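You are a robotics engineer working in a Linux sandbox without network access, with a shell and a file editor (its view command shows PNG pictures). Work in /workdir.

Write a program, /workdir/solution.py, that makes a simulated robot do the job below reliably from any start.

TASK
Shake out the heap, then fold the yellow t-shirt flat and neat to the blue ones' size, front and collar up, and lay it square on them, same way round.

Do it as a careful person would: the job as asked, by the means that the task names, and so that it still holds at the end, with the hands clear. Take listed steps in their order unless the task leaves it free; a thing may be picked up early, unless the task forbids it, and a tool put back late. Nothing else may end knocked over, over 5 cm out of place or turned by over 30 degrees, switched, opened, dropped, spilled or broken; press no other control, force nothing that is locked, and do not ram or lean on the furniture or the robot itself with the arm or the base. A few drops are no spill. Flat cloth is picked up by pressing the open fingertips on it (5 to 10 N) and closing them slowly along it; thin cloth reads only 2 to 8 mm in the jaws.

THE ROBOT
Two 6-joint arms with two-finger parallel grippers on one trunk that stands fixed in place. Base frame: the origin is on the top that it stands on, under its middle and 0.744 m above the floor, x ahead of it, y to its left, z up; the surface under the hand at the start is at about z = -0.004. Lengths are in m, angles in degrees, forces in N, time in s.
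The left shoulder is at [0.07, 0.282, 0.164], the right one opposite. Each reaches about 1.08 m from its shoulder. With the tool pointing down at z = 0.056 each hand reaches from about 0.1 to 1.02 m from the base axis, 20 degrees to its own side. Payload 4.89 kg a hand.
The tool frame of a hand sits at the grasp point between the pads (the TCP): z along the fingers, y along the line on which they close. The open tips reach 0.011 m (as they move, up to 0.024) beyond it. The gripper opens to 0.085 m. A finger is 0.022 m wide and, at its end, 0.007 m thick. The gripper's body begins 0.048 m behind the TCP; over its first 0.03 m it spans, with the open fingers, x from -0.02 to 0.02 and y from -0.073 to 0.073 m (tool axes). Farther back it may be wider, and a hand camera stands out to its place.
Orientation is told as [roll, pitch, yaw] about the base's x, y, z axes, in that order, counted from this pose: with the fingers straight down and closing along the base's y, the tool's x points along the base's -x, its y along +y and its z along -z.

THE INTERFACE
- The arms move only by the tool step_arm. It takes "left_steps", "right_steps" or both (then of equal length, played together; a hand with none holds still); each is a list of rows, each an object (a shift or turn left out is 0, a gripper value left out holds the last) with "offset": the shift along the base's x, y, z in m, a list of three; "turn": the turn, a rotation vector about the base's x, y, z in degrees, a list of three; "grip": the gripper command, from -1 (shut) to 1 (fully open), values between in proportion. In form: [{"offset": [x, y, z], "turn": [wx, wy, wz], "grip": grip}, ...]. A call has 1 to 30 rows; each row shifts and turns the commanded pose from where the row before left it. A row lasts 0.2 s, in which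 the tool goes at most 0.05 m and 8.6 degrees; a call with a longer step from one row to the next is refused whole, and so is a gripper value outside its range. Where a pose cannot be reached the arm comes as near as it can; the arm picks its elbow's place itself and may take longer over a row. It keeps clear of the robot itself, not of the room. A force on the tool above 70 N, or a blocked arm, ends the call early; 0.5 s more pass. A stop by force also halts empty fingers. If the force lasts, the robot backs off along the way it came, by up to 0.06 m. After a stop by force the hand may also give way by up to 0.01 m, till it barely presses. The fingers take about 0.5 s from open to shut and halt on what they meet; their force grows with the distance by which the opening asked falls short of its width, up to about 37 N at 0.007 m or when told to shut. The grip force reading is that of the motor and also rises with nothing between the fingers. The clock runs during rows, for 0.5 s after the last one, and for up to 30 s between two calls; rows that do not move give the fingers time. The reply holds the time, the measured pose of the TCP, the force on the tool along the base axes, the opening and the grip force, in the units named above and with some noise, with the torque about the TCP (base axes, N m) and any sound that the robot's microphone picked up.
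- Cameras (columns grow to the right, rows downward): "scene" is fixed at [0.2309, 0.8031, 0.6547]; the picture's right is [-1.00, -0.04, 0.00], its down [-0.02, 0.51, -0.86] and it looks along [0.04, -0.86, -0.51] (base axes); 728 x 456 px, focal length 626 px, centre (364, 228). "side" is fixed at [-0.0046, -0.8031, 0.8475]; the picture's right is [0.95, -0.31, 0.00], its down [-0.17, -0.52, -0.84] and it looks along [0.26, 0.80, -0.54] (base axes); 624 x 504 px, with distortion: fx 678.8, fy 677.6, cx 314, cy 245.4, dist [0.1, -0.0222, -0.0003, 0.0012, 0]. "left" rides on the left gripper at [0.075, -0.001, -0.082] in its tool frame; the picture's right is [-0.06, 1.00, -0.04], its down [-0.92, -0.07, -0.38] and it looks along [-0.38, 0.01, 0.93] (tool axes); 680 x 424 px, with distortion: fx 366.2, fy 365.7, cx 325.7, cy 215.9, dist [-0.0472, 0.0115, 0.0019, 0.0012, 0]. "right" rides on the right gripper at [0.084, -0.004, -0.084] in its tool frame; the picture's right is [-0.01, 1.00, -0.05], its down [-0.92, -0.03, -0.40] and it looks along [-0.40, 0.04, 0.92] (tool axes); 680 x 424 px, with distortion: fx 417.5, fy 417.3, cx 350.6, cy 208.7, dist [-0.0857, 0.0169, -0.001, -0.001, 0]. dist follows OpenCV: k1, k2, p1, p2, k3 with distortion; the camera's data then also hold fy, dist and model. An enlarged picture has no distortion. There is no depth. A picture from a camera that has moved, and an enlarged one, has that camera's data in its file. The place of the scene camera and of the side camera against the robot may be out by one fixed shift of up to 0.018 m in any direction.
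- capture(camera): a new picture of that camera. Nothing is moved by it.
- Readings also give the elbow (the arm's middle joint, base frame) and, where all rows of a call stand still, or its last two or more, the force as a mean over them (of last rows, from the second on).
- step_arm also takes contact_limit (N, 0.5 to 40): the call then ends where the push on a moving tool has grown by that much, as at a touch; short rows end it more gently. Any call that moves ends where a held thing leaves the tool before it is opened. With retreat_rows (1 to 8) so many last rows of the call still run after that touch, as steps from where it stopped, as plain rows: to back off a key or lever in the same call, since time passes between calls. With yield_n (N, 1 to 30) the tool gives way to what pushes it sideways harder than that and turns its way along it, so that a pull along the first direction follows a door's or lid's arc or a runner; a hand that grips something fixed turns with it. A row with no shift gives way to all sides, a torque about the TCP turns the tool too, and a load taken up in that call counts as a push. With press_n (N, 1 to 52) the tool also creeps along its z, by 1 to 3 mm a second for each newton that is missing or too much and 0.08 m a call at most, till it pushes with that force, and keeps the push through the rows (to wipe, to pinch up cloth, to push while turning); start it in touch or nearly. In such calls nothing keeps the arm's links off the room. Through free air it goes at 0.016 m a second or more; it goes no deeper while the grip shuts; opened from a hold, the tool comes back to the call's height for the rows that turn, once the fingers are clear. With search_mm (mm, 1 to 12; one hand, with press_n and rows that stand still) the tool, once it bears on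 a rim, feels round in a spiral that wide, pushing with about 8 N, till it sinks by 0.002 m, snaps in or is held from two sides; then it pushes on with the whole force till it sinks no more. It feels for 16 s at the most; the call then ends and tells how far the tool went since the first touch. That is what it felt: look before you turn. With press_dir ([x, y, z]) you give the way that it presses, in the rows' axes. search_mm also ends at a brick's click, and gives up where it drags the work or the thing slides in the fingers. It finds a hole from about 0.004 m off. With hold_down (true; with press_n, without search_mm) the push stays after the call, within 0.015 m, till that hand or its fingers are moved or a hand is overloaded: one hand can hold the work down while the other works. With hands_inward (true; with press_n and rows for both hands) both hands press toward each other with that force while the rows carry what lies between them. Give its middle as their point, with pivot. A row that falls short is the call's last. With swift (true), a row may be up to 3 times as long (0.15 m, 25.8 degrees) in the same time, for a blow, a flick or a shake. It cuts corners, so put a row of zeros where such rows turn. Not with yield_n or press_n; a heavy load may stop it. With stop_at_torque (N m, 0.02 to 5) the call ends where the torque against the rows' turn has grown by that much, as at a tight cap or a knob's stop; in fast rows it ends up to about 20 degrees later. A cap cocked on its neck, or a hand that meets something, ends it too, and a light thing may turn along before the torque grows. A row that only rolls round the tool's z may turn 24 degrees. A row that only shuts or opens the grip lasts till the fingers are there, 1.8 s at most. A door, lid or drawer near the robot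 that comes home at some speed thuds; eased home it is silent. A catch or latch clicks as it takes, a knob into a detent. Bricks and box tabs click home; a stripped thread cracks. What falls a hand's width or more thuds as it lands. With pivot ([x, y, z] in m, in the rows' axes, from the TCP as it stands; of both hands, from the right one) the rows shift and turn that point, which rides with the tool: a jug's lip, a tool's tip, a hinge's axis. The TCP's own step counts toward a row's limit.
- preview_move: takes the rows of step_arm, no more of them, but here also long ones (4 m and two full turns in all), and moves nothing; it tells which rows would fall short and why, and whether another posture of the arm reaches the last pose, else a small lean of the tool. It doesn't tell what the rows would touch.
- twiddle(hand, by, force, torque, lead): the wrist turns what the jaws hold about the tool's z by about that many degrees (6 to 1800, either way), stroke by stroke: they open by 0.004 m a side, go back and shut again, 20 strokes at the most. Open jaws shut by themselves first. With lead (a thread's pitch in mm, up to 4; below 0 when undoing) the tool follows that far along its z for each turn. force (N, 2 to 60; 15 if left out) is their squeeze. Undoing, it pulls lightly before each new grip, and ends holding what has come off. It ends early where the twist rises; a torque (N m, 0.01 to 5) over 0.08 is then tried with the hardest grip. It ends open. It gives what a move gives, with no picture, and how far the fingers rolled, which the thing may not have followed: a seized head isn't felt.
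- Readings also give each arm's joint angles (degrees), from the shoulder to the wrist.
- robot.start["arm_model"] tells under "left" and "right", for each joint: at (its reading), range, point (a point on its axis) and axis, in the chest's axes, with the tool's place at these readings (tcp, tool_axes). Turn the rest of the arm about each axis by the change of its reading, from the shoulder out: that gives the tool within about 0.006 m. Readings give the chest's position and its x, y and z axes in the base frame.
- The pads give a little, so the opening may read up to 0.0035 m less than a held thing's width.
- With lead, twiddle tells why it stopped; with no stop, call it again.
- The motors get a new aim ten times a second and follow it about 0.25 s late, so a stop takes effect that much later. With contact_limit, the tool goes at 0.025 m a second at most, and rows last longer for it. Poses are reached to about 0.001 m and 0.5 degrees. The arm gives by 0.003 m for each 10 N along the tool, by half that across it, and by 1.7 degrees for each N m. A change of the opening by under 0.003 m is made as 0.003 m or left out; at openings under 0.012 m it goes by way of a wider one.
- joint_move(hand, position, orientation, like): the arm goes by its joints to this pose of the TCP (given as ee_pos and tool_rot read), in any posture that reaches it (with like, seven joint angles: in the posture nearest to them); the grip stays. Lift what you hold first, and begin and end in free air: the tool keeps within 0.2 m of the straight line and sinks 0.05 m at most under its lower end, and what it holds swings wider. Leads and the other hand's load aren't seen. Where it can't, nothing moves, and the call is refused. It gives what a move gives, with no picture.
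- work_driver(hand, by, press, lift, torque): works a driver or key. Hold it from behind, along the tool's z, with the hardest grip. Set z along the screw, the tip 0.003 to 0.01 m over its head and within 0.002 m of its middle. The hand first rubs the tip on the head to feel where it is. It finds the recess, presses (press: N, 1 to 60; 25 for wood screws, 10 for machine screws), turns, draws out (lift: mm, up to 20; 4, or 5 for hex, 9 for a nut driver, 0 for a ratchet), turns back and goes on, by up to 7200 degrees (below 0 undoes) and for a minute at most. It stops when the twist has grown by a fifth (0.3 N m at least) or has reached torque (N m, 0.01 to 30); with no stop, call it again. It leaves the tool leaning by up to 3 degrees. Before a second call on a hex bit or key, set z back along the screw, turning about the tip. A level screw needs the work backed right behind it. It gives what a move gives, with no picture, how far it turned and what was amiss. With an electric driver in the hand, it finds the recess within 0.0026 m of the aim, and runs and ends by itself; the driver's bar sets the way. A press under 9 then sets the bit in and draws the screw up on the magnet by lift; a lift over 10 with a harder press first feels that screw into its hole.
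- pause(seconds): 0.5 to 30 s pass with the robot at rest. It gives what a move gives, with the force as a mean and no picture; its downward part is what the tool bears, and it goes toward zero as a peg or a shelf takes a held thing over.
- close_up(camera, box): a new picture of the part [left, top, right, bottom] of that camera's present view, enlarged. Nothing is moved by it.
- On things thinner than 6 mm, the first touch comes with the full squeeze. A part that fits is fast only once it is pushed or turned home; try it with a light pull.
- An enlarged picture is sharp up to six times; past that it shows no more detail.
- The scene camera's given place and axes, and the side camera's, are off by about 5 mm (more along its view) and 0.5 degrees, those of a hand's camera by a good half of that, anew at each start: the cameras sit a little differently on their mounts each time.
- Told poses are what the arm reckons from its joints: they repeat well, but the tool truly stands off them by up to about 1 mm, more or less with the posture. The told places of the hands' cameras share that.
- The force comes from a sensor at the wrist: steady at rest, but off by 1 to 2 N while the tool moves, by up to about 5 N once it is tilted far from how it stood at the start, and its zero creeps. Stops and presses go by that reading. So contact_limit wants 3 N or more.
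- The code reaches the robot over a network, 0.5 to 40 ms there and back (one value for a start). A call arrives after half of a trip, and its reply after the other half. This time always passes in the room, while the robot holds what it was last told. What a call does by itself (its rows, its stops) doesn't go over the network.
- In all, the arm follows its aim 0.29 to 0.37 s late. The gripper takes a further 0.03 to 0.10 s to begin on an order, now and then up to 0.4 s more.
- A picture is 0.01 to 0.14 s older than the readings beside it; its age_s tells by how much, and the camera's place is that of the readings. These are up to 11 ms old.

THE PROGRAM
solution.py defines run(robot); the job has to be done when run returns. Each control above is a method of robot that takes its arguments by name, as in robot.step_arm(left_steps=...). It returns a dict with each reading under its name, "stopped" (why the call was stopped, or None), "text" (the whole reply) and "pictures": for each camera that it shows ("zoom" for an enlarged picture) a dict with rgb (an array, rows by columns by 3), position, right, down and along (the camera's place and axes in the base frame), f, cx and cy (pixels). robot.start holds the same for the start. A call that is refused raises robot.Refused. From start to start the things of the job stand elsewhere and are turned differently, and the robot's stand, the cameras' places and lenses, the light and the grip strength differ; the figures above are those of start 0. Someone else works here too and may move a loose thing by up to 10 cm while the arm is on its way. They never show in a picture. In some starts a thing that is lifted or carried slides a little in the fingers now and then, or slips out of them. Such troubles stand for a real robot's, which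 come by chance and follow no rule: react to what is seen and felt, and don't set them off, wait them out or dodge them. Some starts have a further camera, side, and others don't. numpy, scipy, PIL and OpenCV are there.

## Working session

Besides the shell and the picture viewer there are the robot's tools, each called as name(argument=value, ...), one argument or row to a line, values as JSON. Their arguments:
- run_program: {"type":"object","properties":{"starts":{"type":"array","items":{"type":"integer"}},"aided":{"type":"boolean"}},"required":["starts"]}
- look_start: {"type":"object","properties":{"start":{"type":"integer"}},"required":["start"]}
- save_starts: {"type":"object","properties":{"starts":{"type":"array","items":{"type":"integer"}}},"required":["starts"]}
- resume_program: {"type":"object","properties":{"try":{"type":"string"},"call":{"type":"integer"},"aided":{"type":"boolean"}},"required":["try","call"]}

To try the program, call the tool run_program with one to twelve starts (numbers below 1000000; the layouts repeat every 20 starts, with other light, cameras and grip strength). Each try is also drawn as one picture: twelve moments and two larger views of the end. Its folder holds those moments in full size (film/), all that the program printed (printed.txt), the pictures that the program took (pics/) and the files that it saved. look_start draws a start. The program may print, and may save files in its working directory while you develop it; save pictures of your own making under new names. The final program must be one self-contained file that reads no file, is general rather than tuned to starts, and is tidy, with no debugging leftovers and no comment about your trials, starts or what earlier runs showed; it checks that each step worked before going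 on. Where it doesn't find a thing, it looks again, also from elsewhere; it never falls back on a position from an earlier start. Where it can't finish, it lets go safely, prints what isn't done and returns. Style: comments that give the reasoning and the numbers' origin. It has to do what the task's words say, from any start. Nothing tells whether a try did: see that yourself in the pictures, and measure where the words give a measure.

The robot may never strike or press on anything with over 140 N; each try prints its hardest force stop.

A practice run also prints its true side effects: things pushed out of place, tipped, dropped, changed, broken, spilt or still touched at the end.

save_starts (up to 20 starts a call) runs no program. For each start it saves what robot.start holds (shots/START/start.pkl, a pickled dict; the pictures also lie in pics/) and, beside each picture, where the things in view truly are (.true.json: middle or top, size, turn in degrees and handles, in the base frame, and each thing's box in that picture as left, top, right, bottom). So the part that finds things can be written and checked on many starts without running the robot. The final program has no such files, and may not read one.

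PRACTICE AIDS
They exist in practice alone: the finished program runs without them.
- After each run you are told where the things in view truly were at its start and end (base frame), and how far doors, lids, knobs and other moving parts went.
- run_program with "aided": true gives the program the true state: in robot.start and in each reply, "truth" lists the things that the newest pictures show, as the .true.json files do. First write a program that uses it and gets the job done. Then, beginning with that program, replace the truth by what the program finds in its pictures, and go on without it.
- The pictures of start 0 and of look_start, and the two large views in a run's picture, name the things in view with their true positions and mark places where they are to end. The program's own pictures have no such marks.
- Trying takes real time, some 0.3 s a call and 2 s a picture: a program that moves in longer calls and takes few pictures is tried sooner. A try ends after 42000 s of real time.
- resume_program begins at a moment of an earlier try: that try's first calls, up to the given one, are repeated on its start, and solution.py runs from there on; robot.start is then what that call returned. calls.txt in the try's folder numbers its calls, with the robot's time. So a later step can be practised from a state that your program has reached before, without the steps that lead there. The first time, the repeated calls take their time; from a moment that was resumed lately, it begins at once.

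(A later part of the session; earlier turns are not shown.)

```bash
cd /workdir && cat src/46_shape.py src/47_checks.py src/50_motion.py
```

```text
# ---------------------------------------------------------------------------- the shirt's shape
# One half of the flat shirt's outline, measured down from the back of the neck and out from the
# middle: neck, collar, shoulder, both corners of the cuff, armpit and hem. Its size is fitted.
HALF_OUTLINE = np.array([[0.003, 0.0], [-0.01, 0.05], [0.003, 0.062], [0.028, 0.138], [0.105, 0.25],
                         [0.183, 0.19], [0.163, 0.155], [0.422, 0.155]])
SHOULDER, CUFF, HEM = HALF_OUTLINE[[3, 4, 7]]
OUTLINE = np.vstack([HALF_OUTLINE * [1, -1], HALF_OUTLINE[:0:-1]])
# down leads from the neck to the hem. gaps tells for each point of RIM how far the cloth's rim
# lies outside it, and matched whether both rims run together there.
Shirt = collections.namedtuple("Shirt", "neck down size gaps matched")


def rim_points(polygon):
    """A point for each centimetre of a polygon's rim, and the outward normals there."""
    closed = np.vstack([polygon, polygon[:1]])
    way = np.r_[0, np.cumsum(np.linalg.norm(np.diff(closed, axis=0), axis=1))]
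    points = np.stack([np.interp(np.arange(0.005, way[-1], 0.01), way, values) for values in closed.T], 1)
    turning = np.sign(cv2.contourArea(np.float32(polygon), oriented=True))
    return points, -turning * perp(unit(np.roll(points, -1, 0) - np.roll(points, 1, 0)))


RIM, RIM_NORMALS = rim_points(OUTLINE)


def on_shirt(shirt, points):
    return placed(np.multiply(points, shirt.size), shirt.neck, shirt.down)


def fit_shirt(mask):
    """The flat outline, placed so that it follows as much of the mask's rim as it can. What is
    folded over doesn't match, and is left out. Rim points that face the same way vote for a place."""
    points, normals = rim_points(outline(mask))
    depth, centre = blur(depth_inside(mask), 1.0), RIM.mean(0)
    guesses = []
    for turn in range(0, 360, 5):
        i, j = np.nonzero(normals @ placed(RIM_NORMALS, 0, direction(turn)).T > 0.95)
        shifts = points[i] - points.mean(0) - placed(RIM - centre, 0, direction(turn))[j]
        votes = blur(np.histogram2d(*shifts.T, 41, [(-0.205, 0.205)] * 2)[0], 1.0)
        peak = np.array(np.unravel_index(votes.argmax(), votes.shape)) * 0.01 - 0.2
        guesses.append([votes.max(), *(points.mean(0) + peak), turn, 1.0])
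    guesses = np.array(guesses)
    guesses = guesses[guesses[:, 0] == ndimage.maximum_filter1d(guesses[:, 0], 5, mode="wrap")]

    def rim_for(x):
        return placed((RIM - centre) * x[3], x[:2], direction(x[2]))

    def refined(guess):
        def misses(x):
            return np.append(np.arctan(sample(depth, rim_for(x)) / 0.008), (x[3] - 1) / 0.025)

        x = optimize.least_squares(misses, guess, x_scale=[0.01, 0.01, 3, 0.03], diff_step=1e-4, max_nfev=25).x
        rim, down = rim_for(x), direction(x[2])
        near = np.linalg.norm(rim[:, None] - points, axis=-1) < 0.015
        matched = (near & (placed(RIM_NORMALS, 0, down) @ normals.T > 0.8)).any(1)
        beyond = (mask & ~polygon_mask(rim)).sum() * CELL ** 2
        shirt = Shirt(placed(-centre * x[3], x[:2], down), down, x[3], sample(depth, rim), matched)
        return 0.01 * matched.sum() - 15 * beyond, shirt

    return max((refined(guess[1:]) for guess in guesses[np.argsort(-guesses[:, 0])[:6]]), key=lambda fit: fit[0])[1]


def worst_gap(shirt, point, radius):
    """How far the rim strays from the outline round this point, on either side of the shirt."""
    return np.abs(shirt.gaps[np.linalg.norm(np.c_[RIM[:, 0], np.abs(RIM[:, 1])] - point, axis=1) < radius]).max()


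def print_of(view, mask):
    """The places of the picture on the shirt's front, where it is white or blue."""
    warmth = blur(view.colours()[..., 2], 1.0)
    return MAP_XY[grow((warmth < 0.3 * np.median(warmth[mask])) & grow(mask, -3), -1)]


def front_is_up(view, mask, shirt):
    return (np.linalg.norm(print_of(view, mask) - on_shirt(shirt, [0.11, 0]), axis=1) < 0.06).sum() > 30


def rim_near(mask, point, out, reach=0.04):
    """Where a line through the point leaves the cloth, within the reach on either side of it."""
    line = point + np.arange(-reach, reach, 0.001)[:, None] * out
    inside = sample(mask.astype(np.float32), line) > 0.5
    if not inside.any():
        raise Failed("the shirt's rim isn't where its shape has it")
    return line[inside][-1]


def tips_of(mask):
    """The corners that stand out from the mask, as (place, outward direction, angle in degrees)."""
    rim, cells = rim_points(outline(mask))[0], MAP_XY[mask]
    near = np.linalg.norm(rim[:, None] - cells, axis=-1) < 0.04
    angles = 360 * near.sum(1) * CELL ** 2 / (math.pi * 0.04 ** 2)
    chosen = np.flatnonzero((angles == ndimage.minimum_filter1d(angles, 7, mode="wrap")) & (angles < 170))
    outs = [unit(rim[i] - cells[near[i]].mean(0)) for i in chosen]
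    return [(rim_near(mask, rim[i], out, 0.015), out, angles[i]) for i, out in zip(chosen, outs)]


# ---------------------------------------------------------------------------- judging the work

def crease_area(view, mask, darkness):
    """The area of the narrow shadows that pleats cast, where they are darker by this share."""
    shadows = cv2.morphologyEx(blur(view.colours()[..., 0], 2.0), cv2.MORPH_BLACKHAT, disc(10))
    hues = blur(view.colours()[..., 1:], 1.0)
    printed = grow(np.abs(hues - np.median(hues[mask], 0)) @ [1.0, 0.4] > 0.4, -2)
    return area_of((shadows > darkness) & grow(mask & ~printed, -8))


def sleeve_is_out(mask, shirt, side):
    return np.linalg.norm(outline(mask) - on_shirt(shirt, CUFF * [1, side]), axis=1).min() < 0.015


def lies_flat(view, mask, shirt, lays):
    """Whether the shirt lies smooth on its front, with its sleeves out. A cuff that is turned under
    ends up inside the folds, so less is asked of the sleeves with each lay that hasn't freed it."""
    body = np.abs(RIM[:, 1]) < HEM[1] + 0.001
    across = (outline(mask) - shirt.neck) @ perp(shirt.down)
    seamless = polygon_mask(on_shirt(shirt, [[0.03, -0.11], [0.03, 0.11], [0.39, 0.11], [0.39, -0.11]]))
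    return (not front_is_up(view, mask, shirt)
            and shirt.matched[body].mean() >= 0.8 and np.abs(shirt.gaps[body]).max() <= 0.022
            and min(across.max(), -across.min()) >= 0.2 - 0.012 * lays
            and crease_area(view, mask & seamless, 0.2) < 0.0006 + 0.0004 * lays)  # a pleat makes 20 square cm


def folded_square(view, mask, expected, tolerance, smooth=True):
    """The Parcel of a shirt that is folded to the expected size, and evenly about the expected middle
    line. Raises Failed if it isn't."""
    parcel = fit_parcel(mask, expected.up)
    if max(abs(parcel.length - expected.length), abs(parcel.width - expected.width)) > tolerance:
        raise Failed(f"the folded shirt measures {parcel.length:.3f} by {parcel.width:.3f} m, "
                     f"not {expected.length:.3f} by {expected.width:.3f} m")
    if abs((parcel.middle - expected.middle) @ perp(expected.up)) > tolerance:
        raise Failed("the folded shirt lies too far to one side")
    if (mask & ~polygon_mask(corners_of(parcel, 0.013))).any():  # the task allows 1.5 cm
        raise Failed("something sticks out of the folded shirt")
    if area_of(mask) < 0.9 * parcel.length * parcel.width:  # the sloping shoulders leave 5 % empty
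        raise Failed("the folded shirt isn't square")
    if smooth and crease_area(view, mask, 0.25) > tolerance / 12:  # a crumpled hem makes 40 square cm
        raise Failed("the folded shirt isn't smooth")
    return parcel


def find_collar(view, mask, parcel):
    """The middle of a folded shirt's neck. Its band draws two dark arcs, 1.5 cm apart and up to 12 cm wide."""
    lines = cv2.morphologyEx(blur(view.colours()[..., 0], 0.7), cv2.MORPH_BLACKHAT, disc(3))
    lines = blur(np.minimum(lines, 0.15) * grow(mask, -3), 1.0)
    u = np.linspace(-1, 1, 25)
    arcs = np.vstack([np.c_[depth * (u * u - 1), half * u] for depth, half in ((0.036, 0.047), (0.052, 0.06))])
    necks = np.array(list(itertools.product(parcel.length / 2 + np.arange(-10, 11) * CELL, np.arange(-30, 31) * CELL)))
    darkness = sample(lines, placed(necks[:, None] + arcs, parcel.middle, parcel.up)).mean(1)
    return placed(necks[darkness.argmax()], parcel.middle, parcel.up)


def check_on_pile(view, mask, pile, tolerance):
    """Raises Failed unless the shirt lies as the task asks."""
    top = folded_square(view, mask, pile, tolerance)
    if np.abs((corners_of(top) - corners_of(pile)) @ np.transpose([pile.up, perp(pile.up)])).max() > tolerance:
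        raise Failed("the shirt's edges are off those of the pile")
    if len(print_of(view, mask)) < 30:
        raise Failed("the shirt's front isn't on top")
    neck = find_collar(view, mask, top)
    if max(abs((neck - parcel.middle) @ perp(parcel.up)) for parcel in (top, pile)) > tolerance:
        raise Failed("the collar isn't in the middle")


# ---------------------------------------------------------------------------- moving
# Both hands' poses go together as a "stance", an array of 2 by 6, left first.
PLAIN_ROW = (0.048, 8.3)  # m and degrees a row, just inside step_arm's limits
TRAVEL_ROW = (0.1, 20.0)  # in swift calls
CARRY_ROW = (0.085, 16.0)
LAY_ROW = (0.06, 12.0)
FOLD_ROW = (0.042, 12.0)


def grip_for(opening):
    return float(np.clip(2 * opening / FULL_OPEN - 1, -1, 1))


def blend(stances, row=PLAIN_ROW):
    """The stances after each row on the straight ways from one given stance to the next."""
    out = []
    for a, b in zip(stances[:-1], stances[1:]):
        change = np.asarray(b) - a
        rows = max(np.linalg.norm(change[..., :3], axis=-1).max() / row[0],
                   np.linalg.norm(change[..., 3:], axis=-1).max() * 1.15 / row[1])
        count = max(1, math.ceil(rows - 1e-6))
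        out += [a + change * k / count for k in range(1, count + 1)]
    return np.array(out)


def by_hand(stances):
    return {hand: np.asarray(stances)[..., i, :] for i, hand in enumerate(HANDS)}


class Arms:
    """Drives both arms and keeps track of the stance that they were told to take."""

    def __init__(self, robot):
        self.robot, self.reading = robot, robot.start
        self.stance = self.measured()

    def measured(self):
        stance = []
        for hand in HANDS:
            turned = Rotation.from_euler("xyz", self.reading[hand + "_tool_rot"], degrees=True)
            wrist = turned.apply(UP)
            lean = unit(wrist[:2]) * math.degrees(math.acos(min(1.0, wrist[2])))
            upright = Rotation.from_rotvec([lean[1], -lean[0], 0], degrees=True) * turned
            joints = self.reading[hand + "_joint angles"]
            yaw = SIDE[hand] * (joints[-1] - joints[0])  # roughly; this tells which full turn is meant
            yaw += wrap(upright.as_rotvec(degrees=True)[2] - yaw)
            stance.append([*self.reading[hand + "_ee_pos"], yaw, *lean])
        return np.array(stance)

    def upward_forces(self):
        return np.array([self.reading[hand + "_ft_force"][2] for hand in HANDS], float)

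    def opening(self, hand):
        return self.reading[hand + "_opening"]

    def rows(self, stances):
        rows = {}
        for hand, path in by_hand([self.stance, *stances]).items():
            axes = tool_axes(path)
            turns = Rotation.from_matrix(axes[1:] @ axes[:-1].transpose(0, 2, 1)).as_rotvec(degrees=True)
            rows[hand + "_steps"] = [{"offset": offset.tolist(), "turn": turn.tolist()}
                                     for offset, turn in zip(np.diff(path[:, :3], axis=0), turns)]
        return rows

    def play(self, stances, openings=None, hands=HANDS, retries=2, **options):
        """One row for each stance. Raises Failed if the arms are stopped or keep falling short."""
        for first in range(0, len(stances), 30):
            part = np.array(stances[first:first + 30])
            rows = self.rows(part)
            for hand, opening in (openings or {}).items():
                for row, width in zip(rows[hand + "_steps"], np.atleast_1d(opening)[first:]):
                    row["grip"] = grip_for(width)
            try:
                self.reading = self.robot.step_arm(**{h + "_steps": rows[h + "_steps"] for h in hands}, **options)
            except self.robot.Refused as refusal:
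                raise Failed(f"a move was refused: {refusal}") from refusal
            stopped, short = self.reading["stopped"], "out of reach" in self.reading["text"]
            self.stance = self.measured() if stopped or short else part[-1]
            if short and retries and not stopped:
                # In a long row one hand may run up on the place that the other is just leaving.
                reached = first + np.abs((part - self.stance) * [1, 1, 1, 0.005, 0.005, 0.005]).sum((1, 2)).argmin()
                rest = blend([self.stance, *stances[min(reached + 1, len(stances) - 1):]], (0.02, 5.0))
                self.play(rest, {h: np.ravel(o)[-1] for h, o in (openings or {}).items()}, hands, retries - 1, **options)
            elif short or (stopped and "contact_limit" not in options):
                raise Failed(stopped or "a pose was out of reach")
            if stopped or short:
                return


def find_route(room, start, goal, floor):
    """Stances that lead from start to goal clear of everything. A hand that changes its place
    crosses over with its TCP at the height floor or above, if it has room to rise."""
    travels = np.abs(goal - start)[:, [0, 1, 3]].max(1) > 0.005
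    needed = min(0.004, room.clearance(by_hand([start, goal])).min() - 0.002)

    def free(a, b):
        return room.is_free([a, b], needed)

    def raised(stance):
        high = np.array(stance)
        high[travels, 2] = np.maximum(high[travels, 2], floor)
        return high

    # Two trees of ways grow at random from both ends until a straight move joins them.
    trees = [[[raised(end) if free(end, raised(end)) else end]] for end in (start, goal)]
    random = np.random.default_rng(0)
    way = [trees[0][0][0], trees[1][0][0]]
    way = way if free(*way) else None
    for attempt in range(1500):
        if way:
            break
        tree, other_tree = trees[attempt % 2], trees[1 - attempt % 2]
        branch = tree[random.integers(len(tree)) * (random.random() < 0.7)]
        shift = (other_tree[0][0] - branch[-1]) * random.choice([0, 0, 0.3, 0.6, 1], (2, 1))
        shift += random.normal(size=(2, 6)) * [0.1, 0.1, 0.1, 20, 6, 6] * min(1, attempt / 60) * random.random((2, 1))
        stance = branch[-1] + shift
        stance[:, 2] = np.maximum(stance[:, 2], floor)
        if free(branch[-1], stance):
            tree.append(branch + [stance])
            nearest = sorted(other_tree, key=lambda other: len(blend([stance, other[-1]])))[:2]
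            way = next((tree[-1] + other[::-1] for other in [other_tree[0], *nearest] if free(stance, other[-1])), None)
            way = way and way[::-1 if attempt % 2 else 1]
    if not way:
        raise Failed("the arms have no free way to their next place")
    route, i = [start, way[0]], 0
    while i < len(way) - 1:
        i = next(j for j in range(len(way) - 1, i, -1) if j == i + 1 or free(way[i], way[j]))
        route.append(way[i])
    return [start] + [b for a, b in zip(route, route[1:] + [goal]) if np.abs(b - a).max() > 1e-6]
```

```bash
cd /workdir && cat src/55_plan.py src/57_look.py src/60_hands.py
```

```text
# ---------------------------------------------------------------------------- planning a move with cloth
# A "track" lists the poses of one pair of fingertips during a move: open on the cloth, shut, along
# the way, where they let go, and where they have stroked the cloth flat. The planner picks the hand
# for each track, which way round it grips, and the lean at each step that is nearest to the track's
# and keeps the arms clear. It adds a pose drawn back from the cloth at both ends.
LEANS = np.array([lean for lean in itertools.product((0, -10, 10, -19, 19, -31, 31, -45, 45, -60, 60), repeat=2)
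                  if math.hypot(*lean) <= 60], float)  # sideways, and toward the outer finger
# With this much more yaw, leaning toward a finger turns the hand just about the rim that it holds.
LEAN_YAWS = -2 * np.degrees(np.arctan(np.tan(np.radians(LEANS) / 2).prod(1)))
LEAN_CHANGES = ((LEANS[:, None] - LEANS) ** 2).sum(-1) / 40 ** 2
# Hands that are close together keep their sideways lean, or they would fan out the layers they hold.
ROLL_CHANGES = np.abs(LEANS[:, None, 0] - LEANS[:, 0]) / 3
# Both fingertips have to be near the table to pinch, so the hand may hardly lean along its jaws:
# least of all inward, which lifts the outer finger over the lowest layers of cloth.
PINCH_COSTS = np.where((LEANS[:, 1] >= -10) & (LEANS[:, 1] < 20) & (np.abs(LEANS[:, 0]) < 35),
                       np.maximum(LEANS[:, 1] / 10, -LEANS[:, 1] / 4) ** 2 + (LEANS[:, 0] / 22) ** 4, np.inf)
MARGIN = 0.006  # kept at a track's poses, so that the ways between them are clear too
SHUT_REACH = tip_reach(0.0)
RELEASE = 0.022  # the opening that frees the cloth without disturbing it
Plan = collections.namedtuple("Plan", "cost hands stances")
# For each lean: a step's own cost, the least cost from there to the track's end, poses and balls.
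Step = collections.namedtuple("Step", "costs to_go poses balls")


def from_tips(tips, openings=0.0):
    """TCP poses that bring the fingertips, with their lowest corner, to these poses."""
    poses = np.array(tips, float)
    axes = tool_axes(poses)
    poses[..., :3] -= SHUT_REACH * axes[..., 2]
    poses[..., 2] += 0.011 * np.abs(axes[..., 2, 0]) + (0.007 + openings / 2) * np.abs(axes[..., 2, 1])
    return poses


def steps_of(room, hand, track, turn, pinches, opening, changes):
    """The Steps of a track with the grip turned so far, or None if one of them can't be taken."""
    openings = np.full(len(track) + 1 + pinches, opening)
    openings[:2] += 2 * np.linalg.norm(track[1, :2] - track[0, :2]) * pinches
    openings[-2:] = RELEASE
    track = np.vstack([track[:int(pinches)], track, track[-1:]])
    tips = np.tile(track, (len(LEANS), 1, 1))
    tips[..., 3] += turn + LEAN_YAWS[:, None]
    sideways = direction(track[:, 3])
    tips[..., 4:] = LEANS[:, None, :1] * sideways + LEANS[:, None, 1:] * perp(sideways)
    misses = ((tips[..., 4:] - track[:, 4:]) ** 2).sum(-1) / 30 ** 2
    poses = from_tips(tips, openings)
    for end in (0, -1) if pinches else (-1,):
        poses[:, end, :3] += 0.02 * UP - 0.03 * tool_axes(poses[:, end])[..., 2]
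    balls, gaps = room.arm_clearance(hand, poses.reshape(-1, 6))
    balls, costs = balls.reshape(*misses.shape, -1, 3), np.where(gaps.reshape(misses.shape) >= MARGIN, misses, np.inf)
    costs[:, 0] += PINCH_COSTS if pinches else 0
    steps = []
    # The lean stays the same from coming down to shutting, and from letting go to drawing back.
    for part in np.split(np.arange(len(track)), range(3 if pinches else 1, len(track) - 2))[::-1]:
        own, later = costs[:, part].sum(1), (changes + steps[0].to_go).min(1) if steps else 0.0
        steps.insert(0, Step(own, own + later, poses[:, part], balls[:, part]))
    return steps if np.isfinite(steps[0].to_go.min()) else None


def pair_up(room, left_steps, right_steps, changes, limit):
    """Cheap leans that keep the arms apart, found step by step: (cost, stances), or None."""
    total, stances, before = 0.0, [], None
    for left, right in zip(left_steps, right_steps):
        so_far = total + (changes[before[0]][:, None] + changes[before[1]] if before else 0 * changes)
        costs = so_far + left.to_go[:, None] + right.to_go
        order = np.argsort(costs, axis=None)[:(costs < limit).sum()]

        def apart():
            for batch in np.split(order, [1, 40, 250, 800]):
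                i, j = np.unravel_index(batch, costs.shape)
                clear = arms_gap(left.balls[i], right.balls[j]).min(1) >= MARGIN
                yield from list(zip(i[clear], j[clear]))[:16:2]

        for before in apart():
            part = np.stack([left.poses[before[0]], right.poses[before[1]]], 1)
            if not stances or room.is_free([stances[-1], part[0]]):
                break
        else:
            return None
        total = so_far[before] + left.costs[before[0]] + right.costs[before[1]]
        stances += list(part)
    return total, np.array(stances)


def resting_poses(room, hand, now):
    """Where an idle hand may wait, the nearest first."""
    poses = np.array([pose(BASE[hand][:2] + radius * direction(a), z, a) for radius in (0.3, 0.4, 0.5)
                      for a in range(-90, 91, 20) for z in (0.25, 0.4, 0.55)])
    poses = np.vstack([poses, now]) if now[2] > 0.15 else poses
    poses = poses[room.arm_clearance(hand, poses)[1] >= MARGIN]
    return poses[np.argsort(np.linalg.norm(poses[:, :3] - now[:3], axis=1))]


def with_idle_hand(room, hand, poses, stance, gap=0.08):
    """Stances for one hand's poses, with the other hand waiting well out of the way; or None."""
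    idle = OTHER[hand]
    way = blend([poses[0], *poses], (0.05, 15.0))
    balls = arm_balls(hand, way)[0]
    for rest in resting_poses(room, idle, by_hand(stance)[idle]):
        rest_balls = arm_balls(idle, rest)[0]
        over_cloth = np.linalg.norm(rest_balls[0, FRONT, None, :2] - way[:, :2], axis=-1).min() < 0.2
        if not over_cloth and arms_gap(balls, rest_balls).min() >= MARGIN and \
                ball_gap(balls, BALL_RADII, rest_balls[:, FRONT], BALL_RADII[FRONT] + gap).min() >= 0:
            return np.array([[p if h == hand else rest for h in HANDS] for p in poses])
    return None


def plan_tracks(room, tracks, stance, holders=None, limit=np.inf, opening=0.0):
    """The cheapest Plan under the limit, or None. The tracks begin with a pinch, unless the holders
    grip the cloth already, or the fingers keep an opening."""
    best, tracks, pinches = None, np.array(tracks), not (holders or opening)
    fingers = np.vstack([2 * tracks[:, 0] - tracks[:, 1], tracks[:, 1]])
    if pinches and ((sample(room.space, fingers[:, :2]) < 0.012) & (fingers[:, 2] < room.table_z + 0.02)).any():
        return None  # a finger would come down on the pile or on the robot's feet
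    changes = LEAN_CHANGES + ROLL_CHANGES * (0 < np.linalg.norm(tracks[0, 1, :2] - tracks[-1, 1, :2]) < 0.2)
    for hands in [holders] if holders else itertools.permutations(HANDS, len(tracks)):
        ways = {}
        for hand, track in zip(hands, tracks):
            if holders:
                turns = [180.0 * round((by_hand(stance)[hand][3] - track[0, 3]) / 180)]
            else:
                middle = 180.0 * math.floor((heading(track[0, :2] - BASE[hand][:2]) - track[:, 3].mean()) / 180)
                turns = [middle, middle + 180] if all(ways.values()) else []
            ways[hand] = list(filter(None, (steps_of(room, hand, track, turn, pinches, opening, changes) for turn in turns)))
        for chosen in itertools.product(*(ways[hand] for hand in HANDS if hand in ways)):
            cost = sum(steps[0].to_go.min() for steps in chosen)
            if cost >= limit:
                continue
            if len(chosen) == 2:
                cost, stances = pair_up(room, *chosen, changes, limit) or (np.inf, None)
            else:
                poses = np.vstack([step.poses[step.to_go.argmin()] for step in chosen[0]])
                stances = with_idle_hand(room, hands[0], poses, stance)
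            if stances is not None and (len(chosen) == 2 or room.is_free(stances)):
                best, limit = Plan(cost, tuple(hands), stances), cost
    return best


def plan_near(room, tracks, stance):
    """A Plan for the tracks, or else for tracks up to 8 mm beside them. They take the cloth just
    as far, by another spot."""
    random = np.random.default_rng(0)
    for distance in np.linspace(0, 0.008, 25):
        shifted = [track + pose(distance * direction(random.uniform(0, 360)), 0) for track in tracks]
        plan = plan_tracks(room, shifted, stance)
        if plan:
            return plan
    raise Failed("the hands can't reach the shirt where it lies")


# ---------------------------------------------------------------------------- where to look from

class HandCamera:
    """Foresees a hand camera's view from one of its pictures and the hand's pose at that time."""

    def __init__(self, picture, then):
        self.picture = picture
        self.place = (picture["position"] - then[:3]) @ tool_axes(then)
        self.axes = {name: picture[name] @ tool_axes(then) for name in ("right", "down", "along")}

    def at(self, tool):
        axes = tool_axes(tool)
        return dict(self.picture, position=tool[:3] + axes @ self.place,
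                    **{name: axes @ axis for name, axis in self.axes.items()})

    def aimed(self, eyes, target, yaws):
        """The hand's poses that put the camera at these places. The fingers cover the picture's
        lower corners, so the target goes a little above its middle."""
        middle = unit(self.axes["along"] - 0.1 * self.axes["down"])
        poses = np.zeros((len(eyes), 6))
        poses[:, 3] = yaws
        for _ in range(6):
            poses[:, 4:] -= perp(np.degrees(np.cross(tool_axes(poses) @ middle, unit(target - eyes))))
        poses[:, :3] = eyes - tool_axes(poses) @ self.place
        return poses


def plan_look(room, cameras, stance, area):
    """The hand and the stance that show the most of a polygon on the table, from nearly above."""
    rim = rim_points(area)[0]
    points = np.c_[rim, np.zeros(len(rim))]
    target = (points.min(0) + points.max(0)) / 2
    shifts = np.arange(-0.2, 0.21, 0.1)
    choices = np.array(list(itertools.product(shifts, shifts, (0.48, 0.56, 0.64, 0.72, 0.8), range(-150, 151, 30))))
    eyes, options = target + choices[:, :3], []
    # A second look from where a camera stands already would only repeat the mistakes of the first.
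    present = [cameras[hand].at(now)["position"] for hand, now in by_hand(stance).items()]
    repeats = np.linalg.norm((eyes[:, None] - present) * [1, 1, 0.45], axis=-1).min(1) < 0.12
    for hand, camera in cameras.items():
        poses = camera.aimed(eyes, target, choices[:, 3])
        change = poses - by_hand(stance)[hand]
        costs = (np.linalg.norm(choices[:, :2], axis=1) + 0.6 * choices[:, 2] + repeats
                 + 0.15 * np.linalg.norm(change[:, :2], axis=1) + np.abs(change[:, 3]) / 900)
        options += [(costs[i], hand, poses[i]) for i in np.flatnonzero(room.arm_clearance(hand, poses)[1] > 0.015)]
    best = (np.inf, None, None)
    for cost, hand, tool in sorted(options, key=lambda option: option[0])[:500]:
        if cost >= best[0]:
            break
        picture = cameras[hand].at(tool)
        pixels = project(picture, points).astype(np.float32)[None]

        def total(hidden):
            return cost + 20 * (1 - cv2.remap(np.uint8(~hidden), pixels, None, cv2.INTER_NEAREST).mean())

        if total(hidden_by_fingers(picture, tool)) < best[0]:
            stances = with_idle_hand(room, hand, [tool], stance, 0.15)
            if stances is not None:
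                option = (total(hidden_by_robot(picture, hand, by_hand(stances[0]))), hand, stances[0])
                best = min(best, option, key=lambda one: one[0])
    return best[1:]


def plan_half_turn(room, camera, hand, stance, xy):
    """Two stances that turn a camera half round on a spot nearly above xy; or None."""
    shifts = np.arange(-0.15, 0.16, 0.05)
    choices = np.array(list(itertools.product(shifts, shifts, [0.0], range(-240, 61, 30))))
    targets = np.append(xy, 0) + choices[:, :3]
    pairs = np.stack([camera.aimed(targets + 0.54 * UP, targets, choices[:, 3] + turn) for turn in (0, 180)], 1)
    free = (room.arm_clearance(hand, pairs.reshape(-1, 6))[1] > 0.015).reshape(-1, 2).all(1)
    order = np.argsort(np.linalg.norm(choices[:, :2], axis=1) + np.abs(choices[:, 3] + 90) / 900)
    options = (with_idle_hand(room, hand, pair, stance) for pair in pairs[order[free[order]]])
    return next((stances for stances in options if stances is not None), None)

# ---------------------------------------------------------------------------- handling cloth

def backed_off(stance, hands, back, up=0.0):
    """The stance with these hands drawn back along their fingers, and raised."""
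    stance = np.array(stance)
    for i in map(HANDS.index, hands):
        stance[i, :3] += up * UP - back * tool_axes(stance[i])[:, 2]
    return stance


class Hands(Arms):
    """The moves that all steps are made of."""

    room = None

    def travel(self, goal, floor=0.16, openings=None):
        route = find_route(self.room, self.stance, goal, self.room.table_z + floor)
        # Swift rows cut corners, so each corner is given twice, which makes a row of rest.
        self.play(blend([route[0], *np.repeat(route[1:-1], 2, 0), route[-1]], TRAVEL_ROW), openings, swift=True)

    def follow(self, stances, row=PLAIN_ROW, openings=None):
        swift = {"swift": True} if row[0] > PLAIN_ROW[0] or row[1] > PLAIN_ROW[1] else {}
        self.play(blend([self.stance, *stances], row), openings, **swift)

    def holds_cloth(self, hand, thickness=0.0005):
        return thickness < self.opening(hand) < 0.018

    def pinch(self, plan, floor=0.11, thickness=0.0005):
        """The inner finger holds the cloth still while the outer one sweeps its rim up. For that
        the hand moves inward by half of what the fingers close. Tells whether each hand has caught
        that thickness of cloth; if not, they have let go again."""
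        above, at, shut = plan.stances[:3].copy()
        wide = {hand: 2 * np.linalg.norm(by_hand(shut - at)[hand][:2]) + 0.004 for hand in plan.hands}
        self.travel(above, floor, wide)
        unloaded = self.upward_forces()
        # The tips should press with 5 N at least, and the arm gives by 0.3 mm for each newton.
        for heights in ((0.022, 0.007, 0.0), [0.0], [0.0]):
            self.follow([backed_off(at, plan.hands, 0.0, up) for up in heights])
            lacking = np.clip(5 + unloaded - self.upward_forces(), 0, 5) * np.isin(HANDS, plan.hands)
            at[:, 2], shut[:, 2] = at[:, 2] - 0.0003 * lacking, shut[:, 2] - 0.0003 * lacking
            if lacking.max() < 3:
                break
        # The last squeeze drives cloth under the fingertips, so the hand eases off the table for it.
        shares, rises = np.array([0.25, 0.5, 0.75, 1.0, 1.0]), (0, 0, 0, 0.002, 0.004)
        self.play([backed_off(at + (shut - at) * share, plan.hands, 0.0, up) for share, up in zip(shares, rises)],
                  {hand: wide[hand] * (1 - shares) for hand in plan.hands})
        if all(self.holds_cloth(hand, thickness) for hand in plan.hands):
            return True
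        self.play([backed_off(shut + (at - shut) * share, plan.hands, 0.0, 0.004) for share in shares[:-1]],
                  {hand: wide[hand] * shares for hand in plan.hands})
        self.follow([above])
        return False

    def finish(self, plan, first, row, opening=RELEASE):
        """Follows the plan from this stance on, lets go, strokes the cloth flat and draws back."""
        self.follow(plan.stances[first:-2], row)
        self.follow(plan.stances[-3:], (0.025, 8.0), {hand: [max(RELEASE, opening / 2), opening] for hand in plan.hands})

    def stroke(self, track):
        """Brushes the fingertips along a track, if a hand can get there."""
        plan = plan_tracks(self.room, [track], self.stance, opening=RELEASE)
        if plan:
            self.travel(plan.stances[0], 0.09, {plan.hands[0]: RELEASE})
            self.follow(plan.stances[1:], (0.03, 8.0))

    def shake(self):
        """Jerks the hands down and up, so that what clings together falls apart."""
        top = self.stance
        low = backed_off(top, filter(self.holds_cloth, HANDS), 0.0, -0.07)
        if self.room.is_free([top, low]):
            self.play([low, top] * 3, swift=True)

    def pull_taut(self):
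        """Moves the hands apart until the cloth pulls, and gives the width at which it hangs straight."""
        def tips():
            return self.stance[:, :3] + SHUT_REACH * tool_axes(self.stance)[..., 2]

        apart = np.outer([1, -1], pose(unit(tips()[0] - tips()[1]), 0))
        way = self.stance + np.arange(1, 9)[:, None, None] * 0.005 * apart
        way = way[np.minimum.accumulate(self.room.clearance(by_hand(way))) > 0]
        self.play(way, contact_limit=3.0)
        return np.linalg.norm(tips()[0] - tips()[1]) - 0.015 * bool(self.reading["stopped"])

    def let_go(self):
        """Sets down whatever is held, right where the hands are, and draws them back from it."""
        holders = np.array([self.holds_cloth(hand) for hand in HANDS])
        for height in (0.08, 0.16, 0.3) if holders.any() else ():
            low = self.stance.copy()
            low[holders & (low[:, 2] > height), 2] = height
            if self.room.is_free([self.stance, low]):
                self.follow([low])
                break
        shut = [hand for hand in HANDS if self.opening(hand) < 0.018]
        if shut:
            self.play([self.stance], {hand: 2 * RELEASE for hand in shut})
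        down = [hand for hand, now in by_hand(self.stance).items() if now[2] < 0.1]
        if down:
            self.follow([backed_off(self.stance, down, 0.04, 0.03)])
```

```bash
cd /workdir && cat src/65_tracks.py src/67_places.py src/70_eyes.py
```

```text
# ---------------------------------------------------------------------------- the fingertips' tracks
# A Hold is a place on the cloth's rim, the direction out of the cloth there, how much cloth goes
# into the jaws, and how high over the table it lies.
Hold = collections.namedtuple("Hold", "rim out bite height", defaults=[0.0])
BITE = 0.028  # leaves over a centimetre between the pads even if the rim is misjudged by as much
FOLD_BITE = 0.036
BULGE = 0.008  # how far the round of a side fold stands out beyond its line


def held_point(hold):
    return hold.rim - (hold.bite - 0.002) * hold.out


def pinch_poses(hold, table_z):
    """Open with the outer finger 2 cm off the cloth, then shut. 2 mm under the top make 5 to 10 N."""
    yaw, opening, top = heading(hold.out) - 90, hold.bite + 0.02, table_z + hold.height
    return [pose(held_point(hold) + (opening / 2 - 0.002) * hold.out, top - 0.002, yaw),
            pose(held_point(hold), top - 0.001, yaw)]


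def fold_track(hold, point, inward, table_z, thickness):
    """Carries the rim in a low arc over a fold that is to run through point, and leans the
    fingers over so that the cloth in them falls the right way."""
    radius = (point - held_point(hold)) @ inward
    foot = held_point(hold) + radius * inward
    track = pinch_poses(hold, table_z)
    landing = 1 - 0.6 * thickness / radius  # the round of the fold takes up some cloth
    for ahead, up, lean in ((-0.6, 0.55, 0), (0.1, 0.75, 15), (0.7 * landing, 0.4, 35), (landing, 0, 45)):
        track.append(pose(foot + ahead * radius * inward, table_z + thickness + up * radius, track[0][3], lean * inward))
    return np.array(track + [track[-1] + pose(0.7 * hold.bite * inward, 0.003)])


def carrying_tracks(holds, table_z, ahead=None, stops=(), width=None):
    """Pinches at the holds, lifts them and carries them like a bar. On the way to the first stop it
    turns until the first hold is on the left of ahead; one hand alone turns its jaws that way.
    A stop gives the bar's middle, its height over the table, and how far the hands lean ahead."""
    points = np.array([held_point(hold) for hold in holds])
    start, offsets = points.mean(0), points - points.mean(0)
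    way = [(start - 0.04 * np.mean([hold.out for hold in holds], 0), 0.15, 0.0, np.zeros(2))]
    if stops:
        if len(holds) == 2:
            turn = wrap(heading(perp(ahead)) - heading(offsets[0]))
        else:
            turn = wrap(heading(ahead) - heading(holds[0].out), 180)
        way += [(start + share * (stops[0][0] - start), stops[0][1], share * turn, np.zeros(2)) for share in (0.33, 0.67)]
        way += [(middle, height, turn, lean * ahead) for middle, height, lean in stops]
    return np.array([pinch_poses(hold, table_z)
                     + [pose(placed(offset, middle, direction(turn)), table_z + height, heading(hold.out) - 90 + turn, lean)
                        for middle, height, turn, lean in way]
                     for hold, offset in zip(holds, offsets if width is None else unit(offsets) * width / 2)])


def laying_tracks(holds, hanging, end, ahead, table_z, width=None):
    """Lets the shirt hang free, then lays it down along a slope of 45 degrees that ends at end.
    The slope is 3 cm longer than the shirt, which draws out the end that touches first."""
    top, start = hanging + 0.05, end - (hanging + 0.03) * ahead
    stops = [(start, top, 0), ((start + end) / 2, top / 2, 15), (end, 0.012, 30), (end + 0.7 * BITE * ahead, 0.01, 30)]
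    return carrying_tracks(holds, table_z, ahead, stops, width)


def side_fold_tracks(shirt, side, width, table_z, mask=None):
    """Folds one side in by its hem and by the outermost point of its sleeve. Without a mask, the
    shirt is taken to lie just as its outline does; that serves to foresee the move."""
    out = side * perp(shirt.down)
    rims = on_shirt(shirt, np.array([HEM - [0.02, 0], CUFF]) * [1, side])
    if mask is not None:
        rim = outline(mask)
        rims = [rim_near(mask, rims[0], out), rim_near(mask, rim[rim @ out > (rim @ out).max() - 0.012].mean(0), out)]
    return [fold_track(Hold(rim, out, BITE), shirt.neck + (width / 2 - BULGE) * out, -out, table_z, 0.014) for rim in rims]


def cuff_track(shirt, side, width, top, mask):
    """Strokes along a sleeve that has been folded in since the mask was taken. The fingers rise
    toward the end, so that they leave the cuff behind."""
    out = side * perp(shirt.down)
    bend = rim_near(mask, on_shirt(shirt, CUFF * [1, side]), out, 0.15)
    bend -= 2 * ((bend - shirt.neck) @ out - (width / 2 - BULGE)) * out
    return [pose(bend + before * out, top + up, heading(out))
            for before, up in ((0.1, 0.045), (0.1, 0), (0.025, 0), (-0.035, 0.016))]


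def end_holds(parcel, out, bite, mask):
    """Holds 2 cm inside both corners of one end, the left one first, equally far from the middle."""
    ends = placed([[parcel.length / 2, side * (parcel.width / 2 - 0.021)] for side in (1, -1)], parcel.middle, out)
    rims = ends if mask is None else [rim_near(mask, end, out) for end in ends]
    return [Hold(rim, out, np.clip(bite + (rim - end) @ out, 0.02, 0.06)) for rim, end in zip(rims, ends)]


def half_fold_tracks(strip, table_z, mask=None):
    """Lays the hem a little beyond the collar. Lifting the shirt by this fold rolls the hem back by
    some 2 cm, so that it is hidden under the collar in the end."""
    line = strip.middle + 0.012 * strip.up
    return [fold_track(hold, line, strip.up, table_z, 0.022) for hold in end_holds(strip, -strip.up, BITE, mask)]


def stacking_tracks(parcel, pile, table_z, mask=None):
    """Lifts the folded shirt by its fold and lays it down the other way up. The collar and the hem
    hang a little down the pile's side and are drawn up over its edge as the hands swing away from
    there, which keeps the shirt taut."""
    holds, ahead = end_holds(parcel, -parcel.up, FOLD_BITE, mask)[::-1], -pile.up
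    hanging, edge = parcel.length - FOLD_BITE, pile.middle - parcel.length / 2 * ahead
    stops = [(edge - 0.03 * ahead, PILE_HEIGHT + hanging + 0.04, 0)]
    for angle, short, lean in ((-3, 0.015, 0), (30, 0.015, 15), (60, 0.007, 10), (85, -0.002, 0)):
        up, forward = (hanging - short) * direction(angle)
        stops.append((edge + forward * ahead, PILE_HEIGHT + up, lean))
    stops.append((stops[-1][0] + 0.7 * FOLD_BITE * ahead, PILE_HEIGHT + 0.012, 0))
    return carrying_tracks(holds, table_z, ahead, stops)


# ---------------------------------------------------------------------------- where to lay the shirt
# The free table is hardly larger than the shirt, and both hands can work close together only in
# some directions. So the shirt is always laid where the moves that follow are possible.
Place = collections.namedtuple("Place", "cost origin along")
LINE_LENGTH = 0.49  # the shirt's diagonal, less the bite: so far it hangs down from one corner
WORK_MIDDLE = np.array([0.38, 0.05])  # both hands reach there equally well
IMPOSSIBLE = 90.0  # the cost of a move without a plan; easy ones cost under 10


def rank_places(room, stance, footprint, moves, rounds=1, spread=15.0):
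    """The Places for a footprint whose costs lie within spread of the best, in order. moves(origin, along)
    lists the tracks of the moves that are to follow. They are planned for the roomiest places of each
    direction, and in further rounds for places near the best ones."""
    rim = rim_points(np.array(footprint))[0][::2]
    middle, random = rim.mean(0), np.random.default_rng(0)

    def crowding(centres, turn):
        gaps = sample(room.space, centres[..., None, :] + placed(rim - middle, 0, direction(turn))).min(-1)
        return (np.maximum(0.05 - gaps, 0) / 0.02) ** 2 + 3 * np.linalg.norm(centres - WORK_MIDDLE, axis=-1)

    def cost_of(spot, bound):
        cost, along = crowding(spot[:2], spot[2]), direction(spot[2])
        for tracks in moves(placed(-middle, spot[:2], along), along):
            plan = cost < bound and plan_tracks(room, tracks, stance, limit=min(IMPOSSIBLE, bound - cost))
            cost += plan.cost if plan else IMPOSSIBLE
        return cost

    centres = MAP_XY[::20, ::20][room.space[::20, ::20] > 0.08].astype(float)
    spots = np.array([[*centre, turn] for turn in range(0, 360, 15) for centre in centres[np.argsort(crowding(centres, turn))[:2]]])
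    costs, scatter = [], np.array([0.025, 0.025, 7.0])  # about how closely the shirt can be laid
    for _ in range(rounds):
        for spot in spots[len(costs):]:
            costs.append(cost_of(spot, min(costs, default=np.inf) + spread))
        best = spots[np.argsort(costs)[np.arange(30) ** 2 // 70]]
        spots = np.vstack([spots, best + scatter * random.normal(size=best.shape) * random.uniform(0.3, 1.2, (30, 1))])
    # A place is only as good as its neighbours, since the shirt may land on any of them.
    spots, costs = spots[:len(costs)], np.minimum(costs, min(costs) + IMPOSSIBLE)
    near = np.exp(-((wrap(spots[:, None] - spots) / scatter) ** 2).sum(-1))
    means = near @ costs / near.sum(1)
    return [Place(means[i], placed(-middle, spots[i, :2], direction(spots[i, 2])), direction(spots[i, 2]))
            for i in np.argsort(means) if costs[i] < costs.min() + spread]


def line_places(room, stance, pile):
    """For the shirt drawn out from one corner, which comes to lie at the origin."""
    def moves(origin, along):
        ends = [Hold(origin + 0.02 * along, along, BITE), Hold(origin - 0.46 * along, -along, BITE)]
        return [carrying_tracks(ends, room.table_z)]

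    return rank_places(room, stance, [[0.06, 0], [-0.25, 0.09], [-0.52, 0.04], [-0.52, -0.04], [-0.25, -0.09]], moves)


def spread_places(room, stance, pile):
    """For the shirt laid down by two far corners, with the origin between them. Its hem or its
    shoulders come to lie at the other side; they are taken next."""
    def moves(origin, along):
        pairs = [[(-0.31, -0.14), (-0.31, 0.14)], [(-0.3, -0.01), (-0.13, 0.21)], [(-0.13, -0.21), (-0.3, 0.01)]]
        return [carrying_tracks([Hold(rim, perp(unit(pair[1] - pair[0])), BITE) for rim in pair], room.table_z)
                for pair in placed(pairs, origin, along)]

    half = np.array([[0, 0.21], [-0.13, 0.22], [-0.32, 0.15]])
    return rank_places(room, stance, np.vstack([half, half[::-1] * [1, -1]]), moves)


def flat_places(room, stance, pile):
    """For the flat shirt that is to be taken up once more by its hem. Cramped ones will do too."""
    def moves(origin, along):
        return [carrying_tracks([Hold(rim, along, BITE) for rim in placed([HEM, HEM * [1, -1]], origin, along)], room.table_z)]

    return rank_places(room, stance, OUTLINE, moves, spread=60.0)


def strip_of(shirt, width):
    """The Parcel that the flat shirt makes once its sides are folded in."""
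    return Parcel(on_shirt(shirt, [HEM[0] / 2, 0]), -shirt.down, HEM[0] * shirt.size, width)


def halved(strip):
    """The Parcel that a strip makes once its hem is folded up, to 12 mm beyond its collar."""
    return strip._replace(middle=strip.middle + (strip.length / 4 + 0.01) * strip.up, length=strip.length / 2 + 0.004)


def folding_moves(shirt, pile, table_z, mask=None):
    """The tracks of all moves from the flat shirt to the pile, as they are to be expected."""
    strip = strip_of(shirt, pile.width)
    return [half_fold_tracks(strip, table_z), stacking_tracks(halved(strip), pile, table_z),
            *(side_fold_tracks(shirt, side, pile.width, table_z, mask) for side in (1, -1))]


def folding_places(room, stance, pile):
    """For the flat shirt that is to be folded and stacked from there."""
    def moves(origin, along):
        return folding_moves(Shirt(origin, along, 1.0, None, None), pile, room.table_z)

    return rank_places(room, stance, OUTLINE, moves, 6)


# ---------------------------------------------------------------------------- looking round

def hull_of(points, extra):
    """The convex polygon round these points, wider by extra all round."""
    points = cv2.convexHull(np.float32(points)) + extra * direction(np.arange(0, 360, 45))
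    return cv2.convexHull(np.float32(points).reshape(-1, 2))[:, 0].astype(float)


class Observer(Hands):
    """Finds the table, the pile and the shirt with the hands' cameras."""

    def __init__(self, robot):
        super().__init__(robot)
        self.first_stance = self.stance
        self.cameras = {h: HandCamera(robot.start["pictures"][h], now) for h, now in by_hand(self.stance).items()}
        self.camera_errors = {hand: np.zeros(3) for hand in HANDS}  # from the told place to the true one, in tool axes
        self.pile, self.pile_moved = None, False
        self.shirt_area = None  # points that span the place where the shirt should lie now

    def view_from(self, hand, stance, height=0.0):
        self.travel(stance, 0.12, {hand: FULL_OPEN})
        picture, poses = self.robot.capture(camera=hand)["pictures"][hand], by_hand(self.measured())
        place = picture["position"] + tool_axes(poses[hand]) @ self.camera_errors[hand]
        return View(dict(picture, position=place), hand, poses, self.room.table_z + height)

    def look(self, points, height=0.004, extra=0.035):
        """A View of the place that these points span, or None if no camera can be brought over it."""
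        hand, stance = plan_look(self.room, self.cameras, self.stance, hull_of(points, extra))
        return hand and self.view_from(hand, stance, height)

    def calibrate(self, hand, xy):
        """A camera's error shifts all that it sees one way, and the other way once it is turned half round."""
        stances = plan_half_turn(self.room, self.cameras[hand], hand, self.stance, xy)
        if stances is not None:
            one, other = (self.view_from(hand, stance) for stance in stances)
            self.camera_errors[hand] += shift_between(one, other) / 2 @ tool_axes(one.poses[hand])[:2]

    def search(self, what, find, expected, height):
        """Looks where a thing is expected, then over the whole table, until a view shows all of it."""
        areas = [[(x, y - 0.15), (x, y + 0.15), (x + 0.3, y)] for y in (0.0, -0.35, 0.35) for x in (0.03, 0.3)]
        for area in areas if expected is None else [expected] + areas:
            found = []
            while len(found) < 3:
                view = self.look(area, height, 0.035 + 0.015 * len(found))
                mask = view and find(view)
                if mask is None:
                    break
                area = outline(mask)
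                if (sample(np.float32(grow(view.seen, -7) | grow(FEET, 20)), area) < 0.5).sum() < 8:
                    return view, mask
                found.append((view, mask))
            if found:
                return max(found, key=lambda sight: sight[1].sum())
        raise Failed(f"{what} is nowhere to be seen")

    def shirt_in(self, view):
        table = self.room.table(0.25) & view.seen
        table &= ~grow(grow(FEET, 6) & (blur(view.colours()[..., 2], 1.0) < 0.3), 3)  # bare metal isn't warm
        blue = find_blue(view, table)
        # The print on the yellow shirt has some blue too, but no patch of it is 5 cm across.
        pile = blue & (grow(grow(blue, -12), 24) | polygon_mask(corners_of(self.pile, 0.03)))
        self.pile_moved |= area_of(pile & ~polygon_mask(corners_of(self.pile, 0.04))) > 0.001
        return find_shirt(view, table & ~grow(pile, 3), self.room.grain)

    def pile_in(self, view):
        mask = filled(largest_part(find_blue(view, self.room.table(0.3) & view.seen & ~FEET)))
        return mask if area_of(mask) > 0.01 else None  # far more than the blue in the print

    def find_the_shirt(self, height=0.004):
        view, mask = self.search("the yellow shirt", self.shirt_in, self.shirt_area, height)
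        self.shirt_area = outline(mask)
        if self.pile_moved:
            self.find_the_pile()
            # As long as the shirt may hide a part of the pile, its new place isn't known for sure.
            self.pile_moved = (mask & polygon_mask(corners_of(self.pile, 0.01))).any()
        return view, mask

    def find_the_pile(self):
        expected = None if self.pile is None else corners_of(self.pile)
        self.pile = fit_pile(*self.search("the blue pile", self.pile_in, expected, PILE_HEIGHT))
        self.room.space = depth_inside(self.room.table() & ~FEET & ~polygon_mask(corners_of(self.pile)))

    def find_the_table(self):
        """The wall shows in the hands' first pictures. A look into the far left corner confirms it,
        and shows where the table ends on the left."""
        views = [View(self.cameras[hand].picture, hand, by_hand(self.first_stance), 0.0) for hand in HANDS]
        normal, distance, length = find_table_edge(views, np.arange(-50, 50, 0.5))
        if length < 0.1:  # too little of it is in sight, so only the place of the hands is known to be free
            normal, distance = direction(0.0), self.first_stance[:, 0].max() + 0.1
        self.room = Room(normal, distance)
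        corner = self.look(placed([[distance, 0.2], [distance, 0.6], [0.3, 0.6]], 0, normal), 0.0)
        views += [corner] if corner else []
        normal, distance, length = find_table_edge(views, np.arange(-50, 50, 0.5))
        if length >= 0.1:
            self.room = Room(normal, distance)
        _, distance, length = find_table_edge(views, [heading(self.room.grain)])
        if length >= 0.05:
            self.room.left_edge = max(self.room.left_edge, distance)

    def touch_the_table(self, shirt_mask):
        """Feels the table's height, at a bare spot near the shirt."""
        bare = MAP_XY[::10, ::10][np.minimum(self.room.space, -depth_inside(shirt_mask))[::10, ::10] > 0.09]
        for spot in bare[np.argsort(np.linalg.norm(bare - WORK_MIDDLE, axis=1))]:
            hand = "left" if spot[1] > 0 else "right"
            # The stand's height varies by 1 cm, so the tips go from 1.6 cm over its level to as far under it.
            way = [pose(spot, tip_reach(0.04) + z, heading(spot - BASE[hand][:2])) for z in (0.04, 0.016, -0.016)]
            stances = with_idle_hand(self.room, hand, way, self.stance)
            if stances is not None and self.room.is_free(stances[:2], MARGIN):
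                self.travel(stances[0], 0.16, {hand: 0.04})
                self.follow(stances[1:2])
                self.play(blend(stances[1:], (0.004, 1.0)), hands=[hand], contact_limit=4.0)
                if self.reading["stopped"]:
                    self.room.table_z = by_hand(self.stance)[hand][2] - tip_reach(0.04)
                    self.follow(stances[:1])
                    return
                self.follow(stances[:1])
        raise Failed("the table's top can't be felt")

    def survey(self):
        self.find_the_table()
        self.find_the_pile()
        self.touch_the_table(self.find_the_shirt()[1])
        for hand in HANDS:
            self.calibrate(hand, self.shirt_area.mean(0))
```

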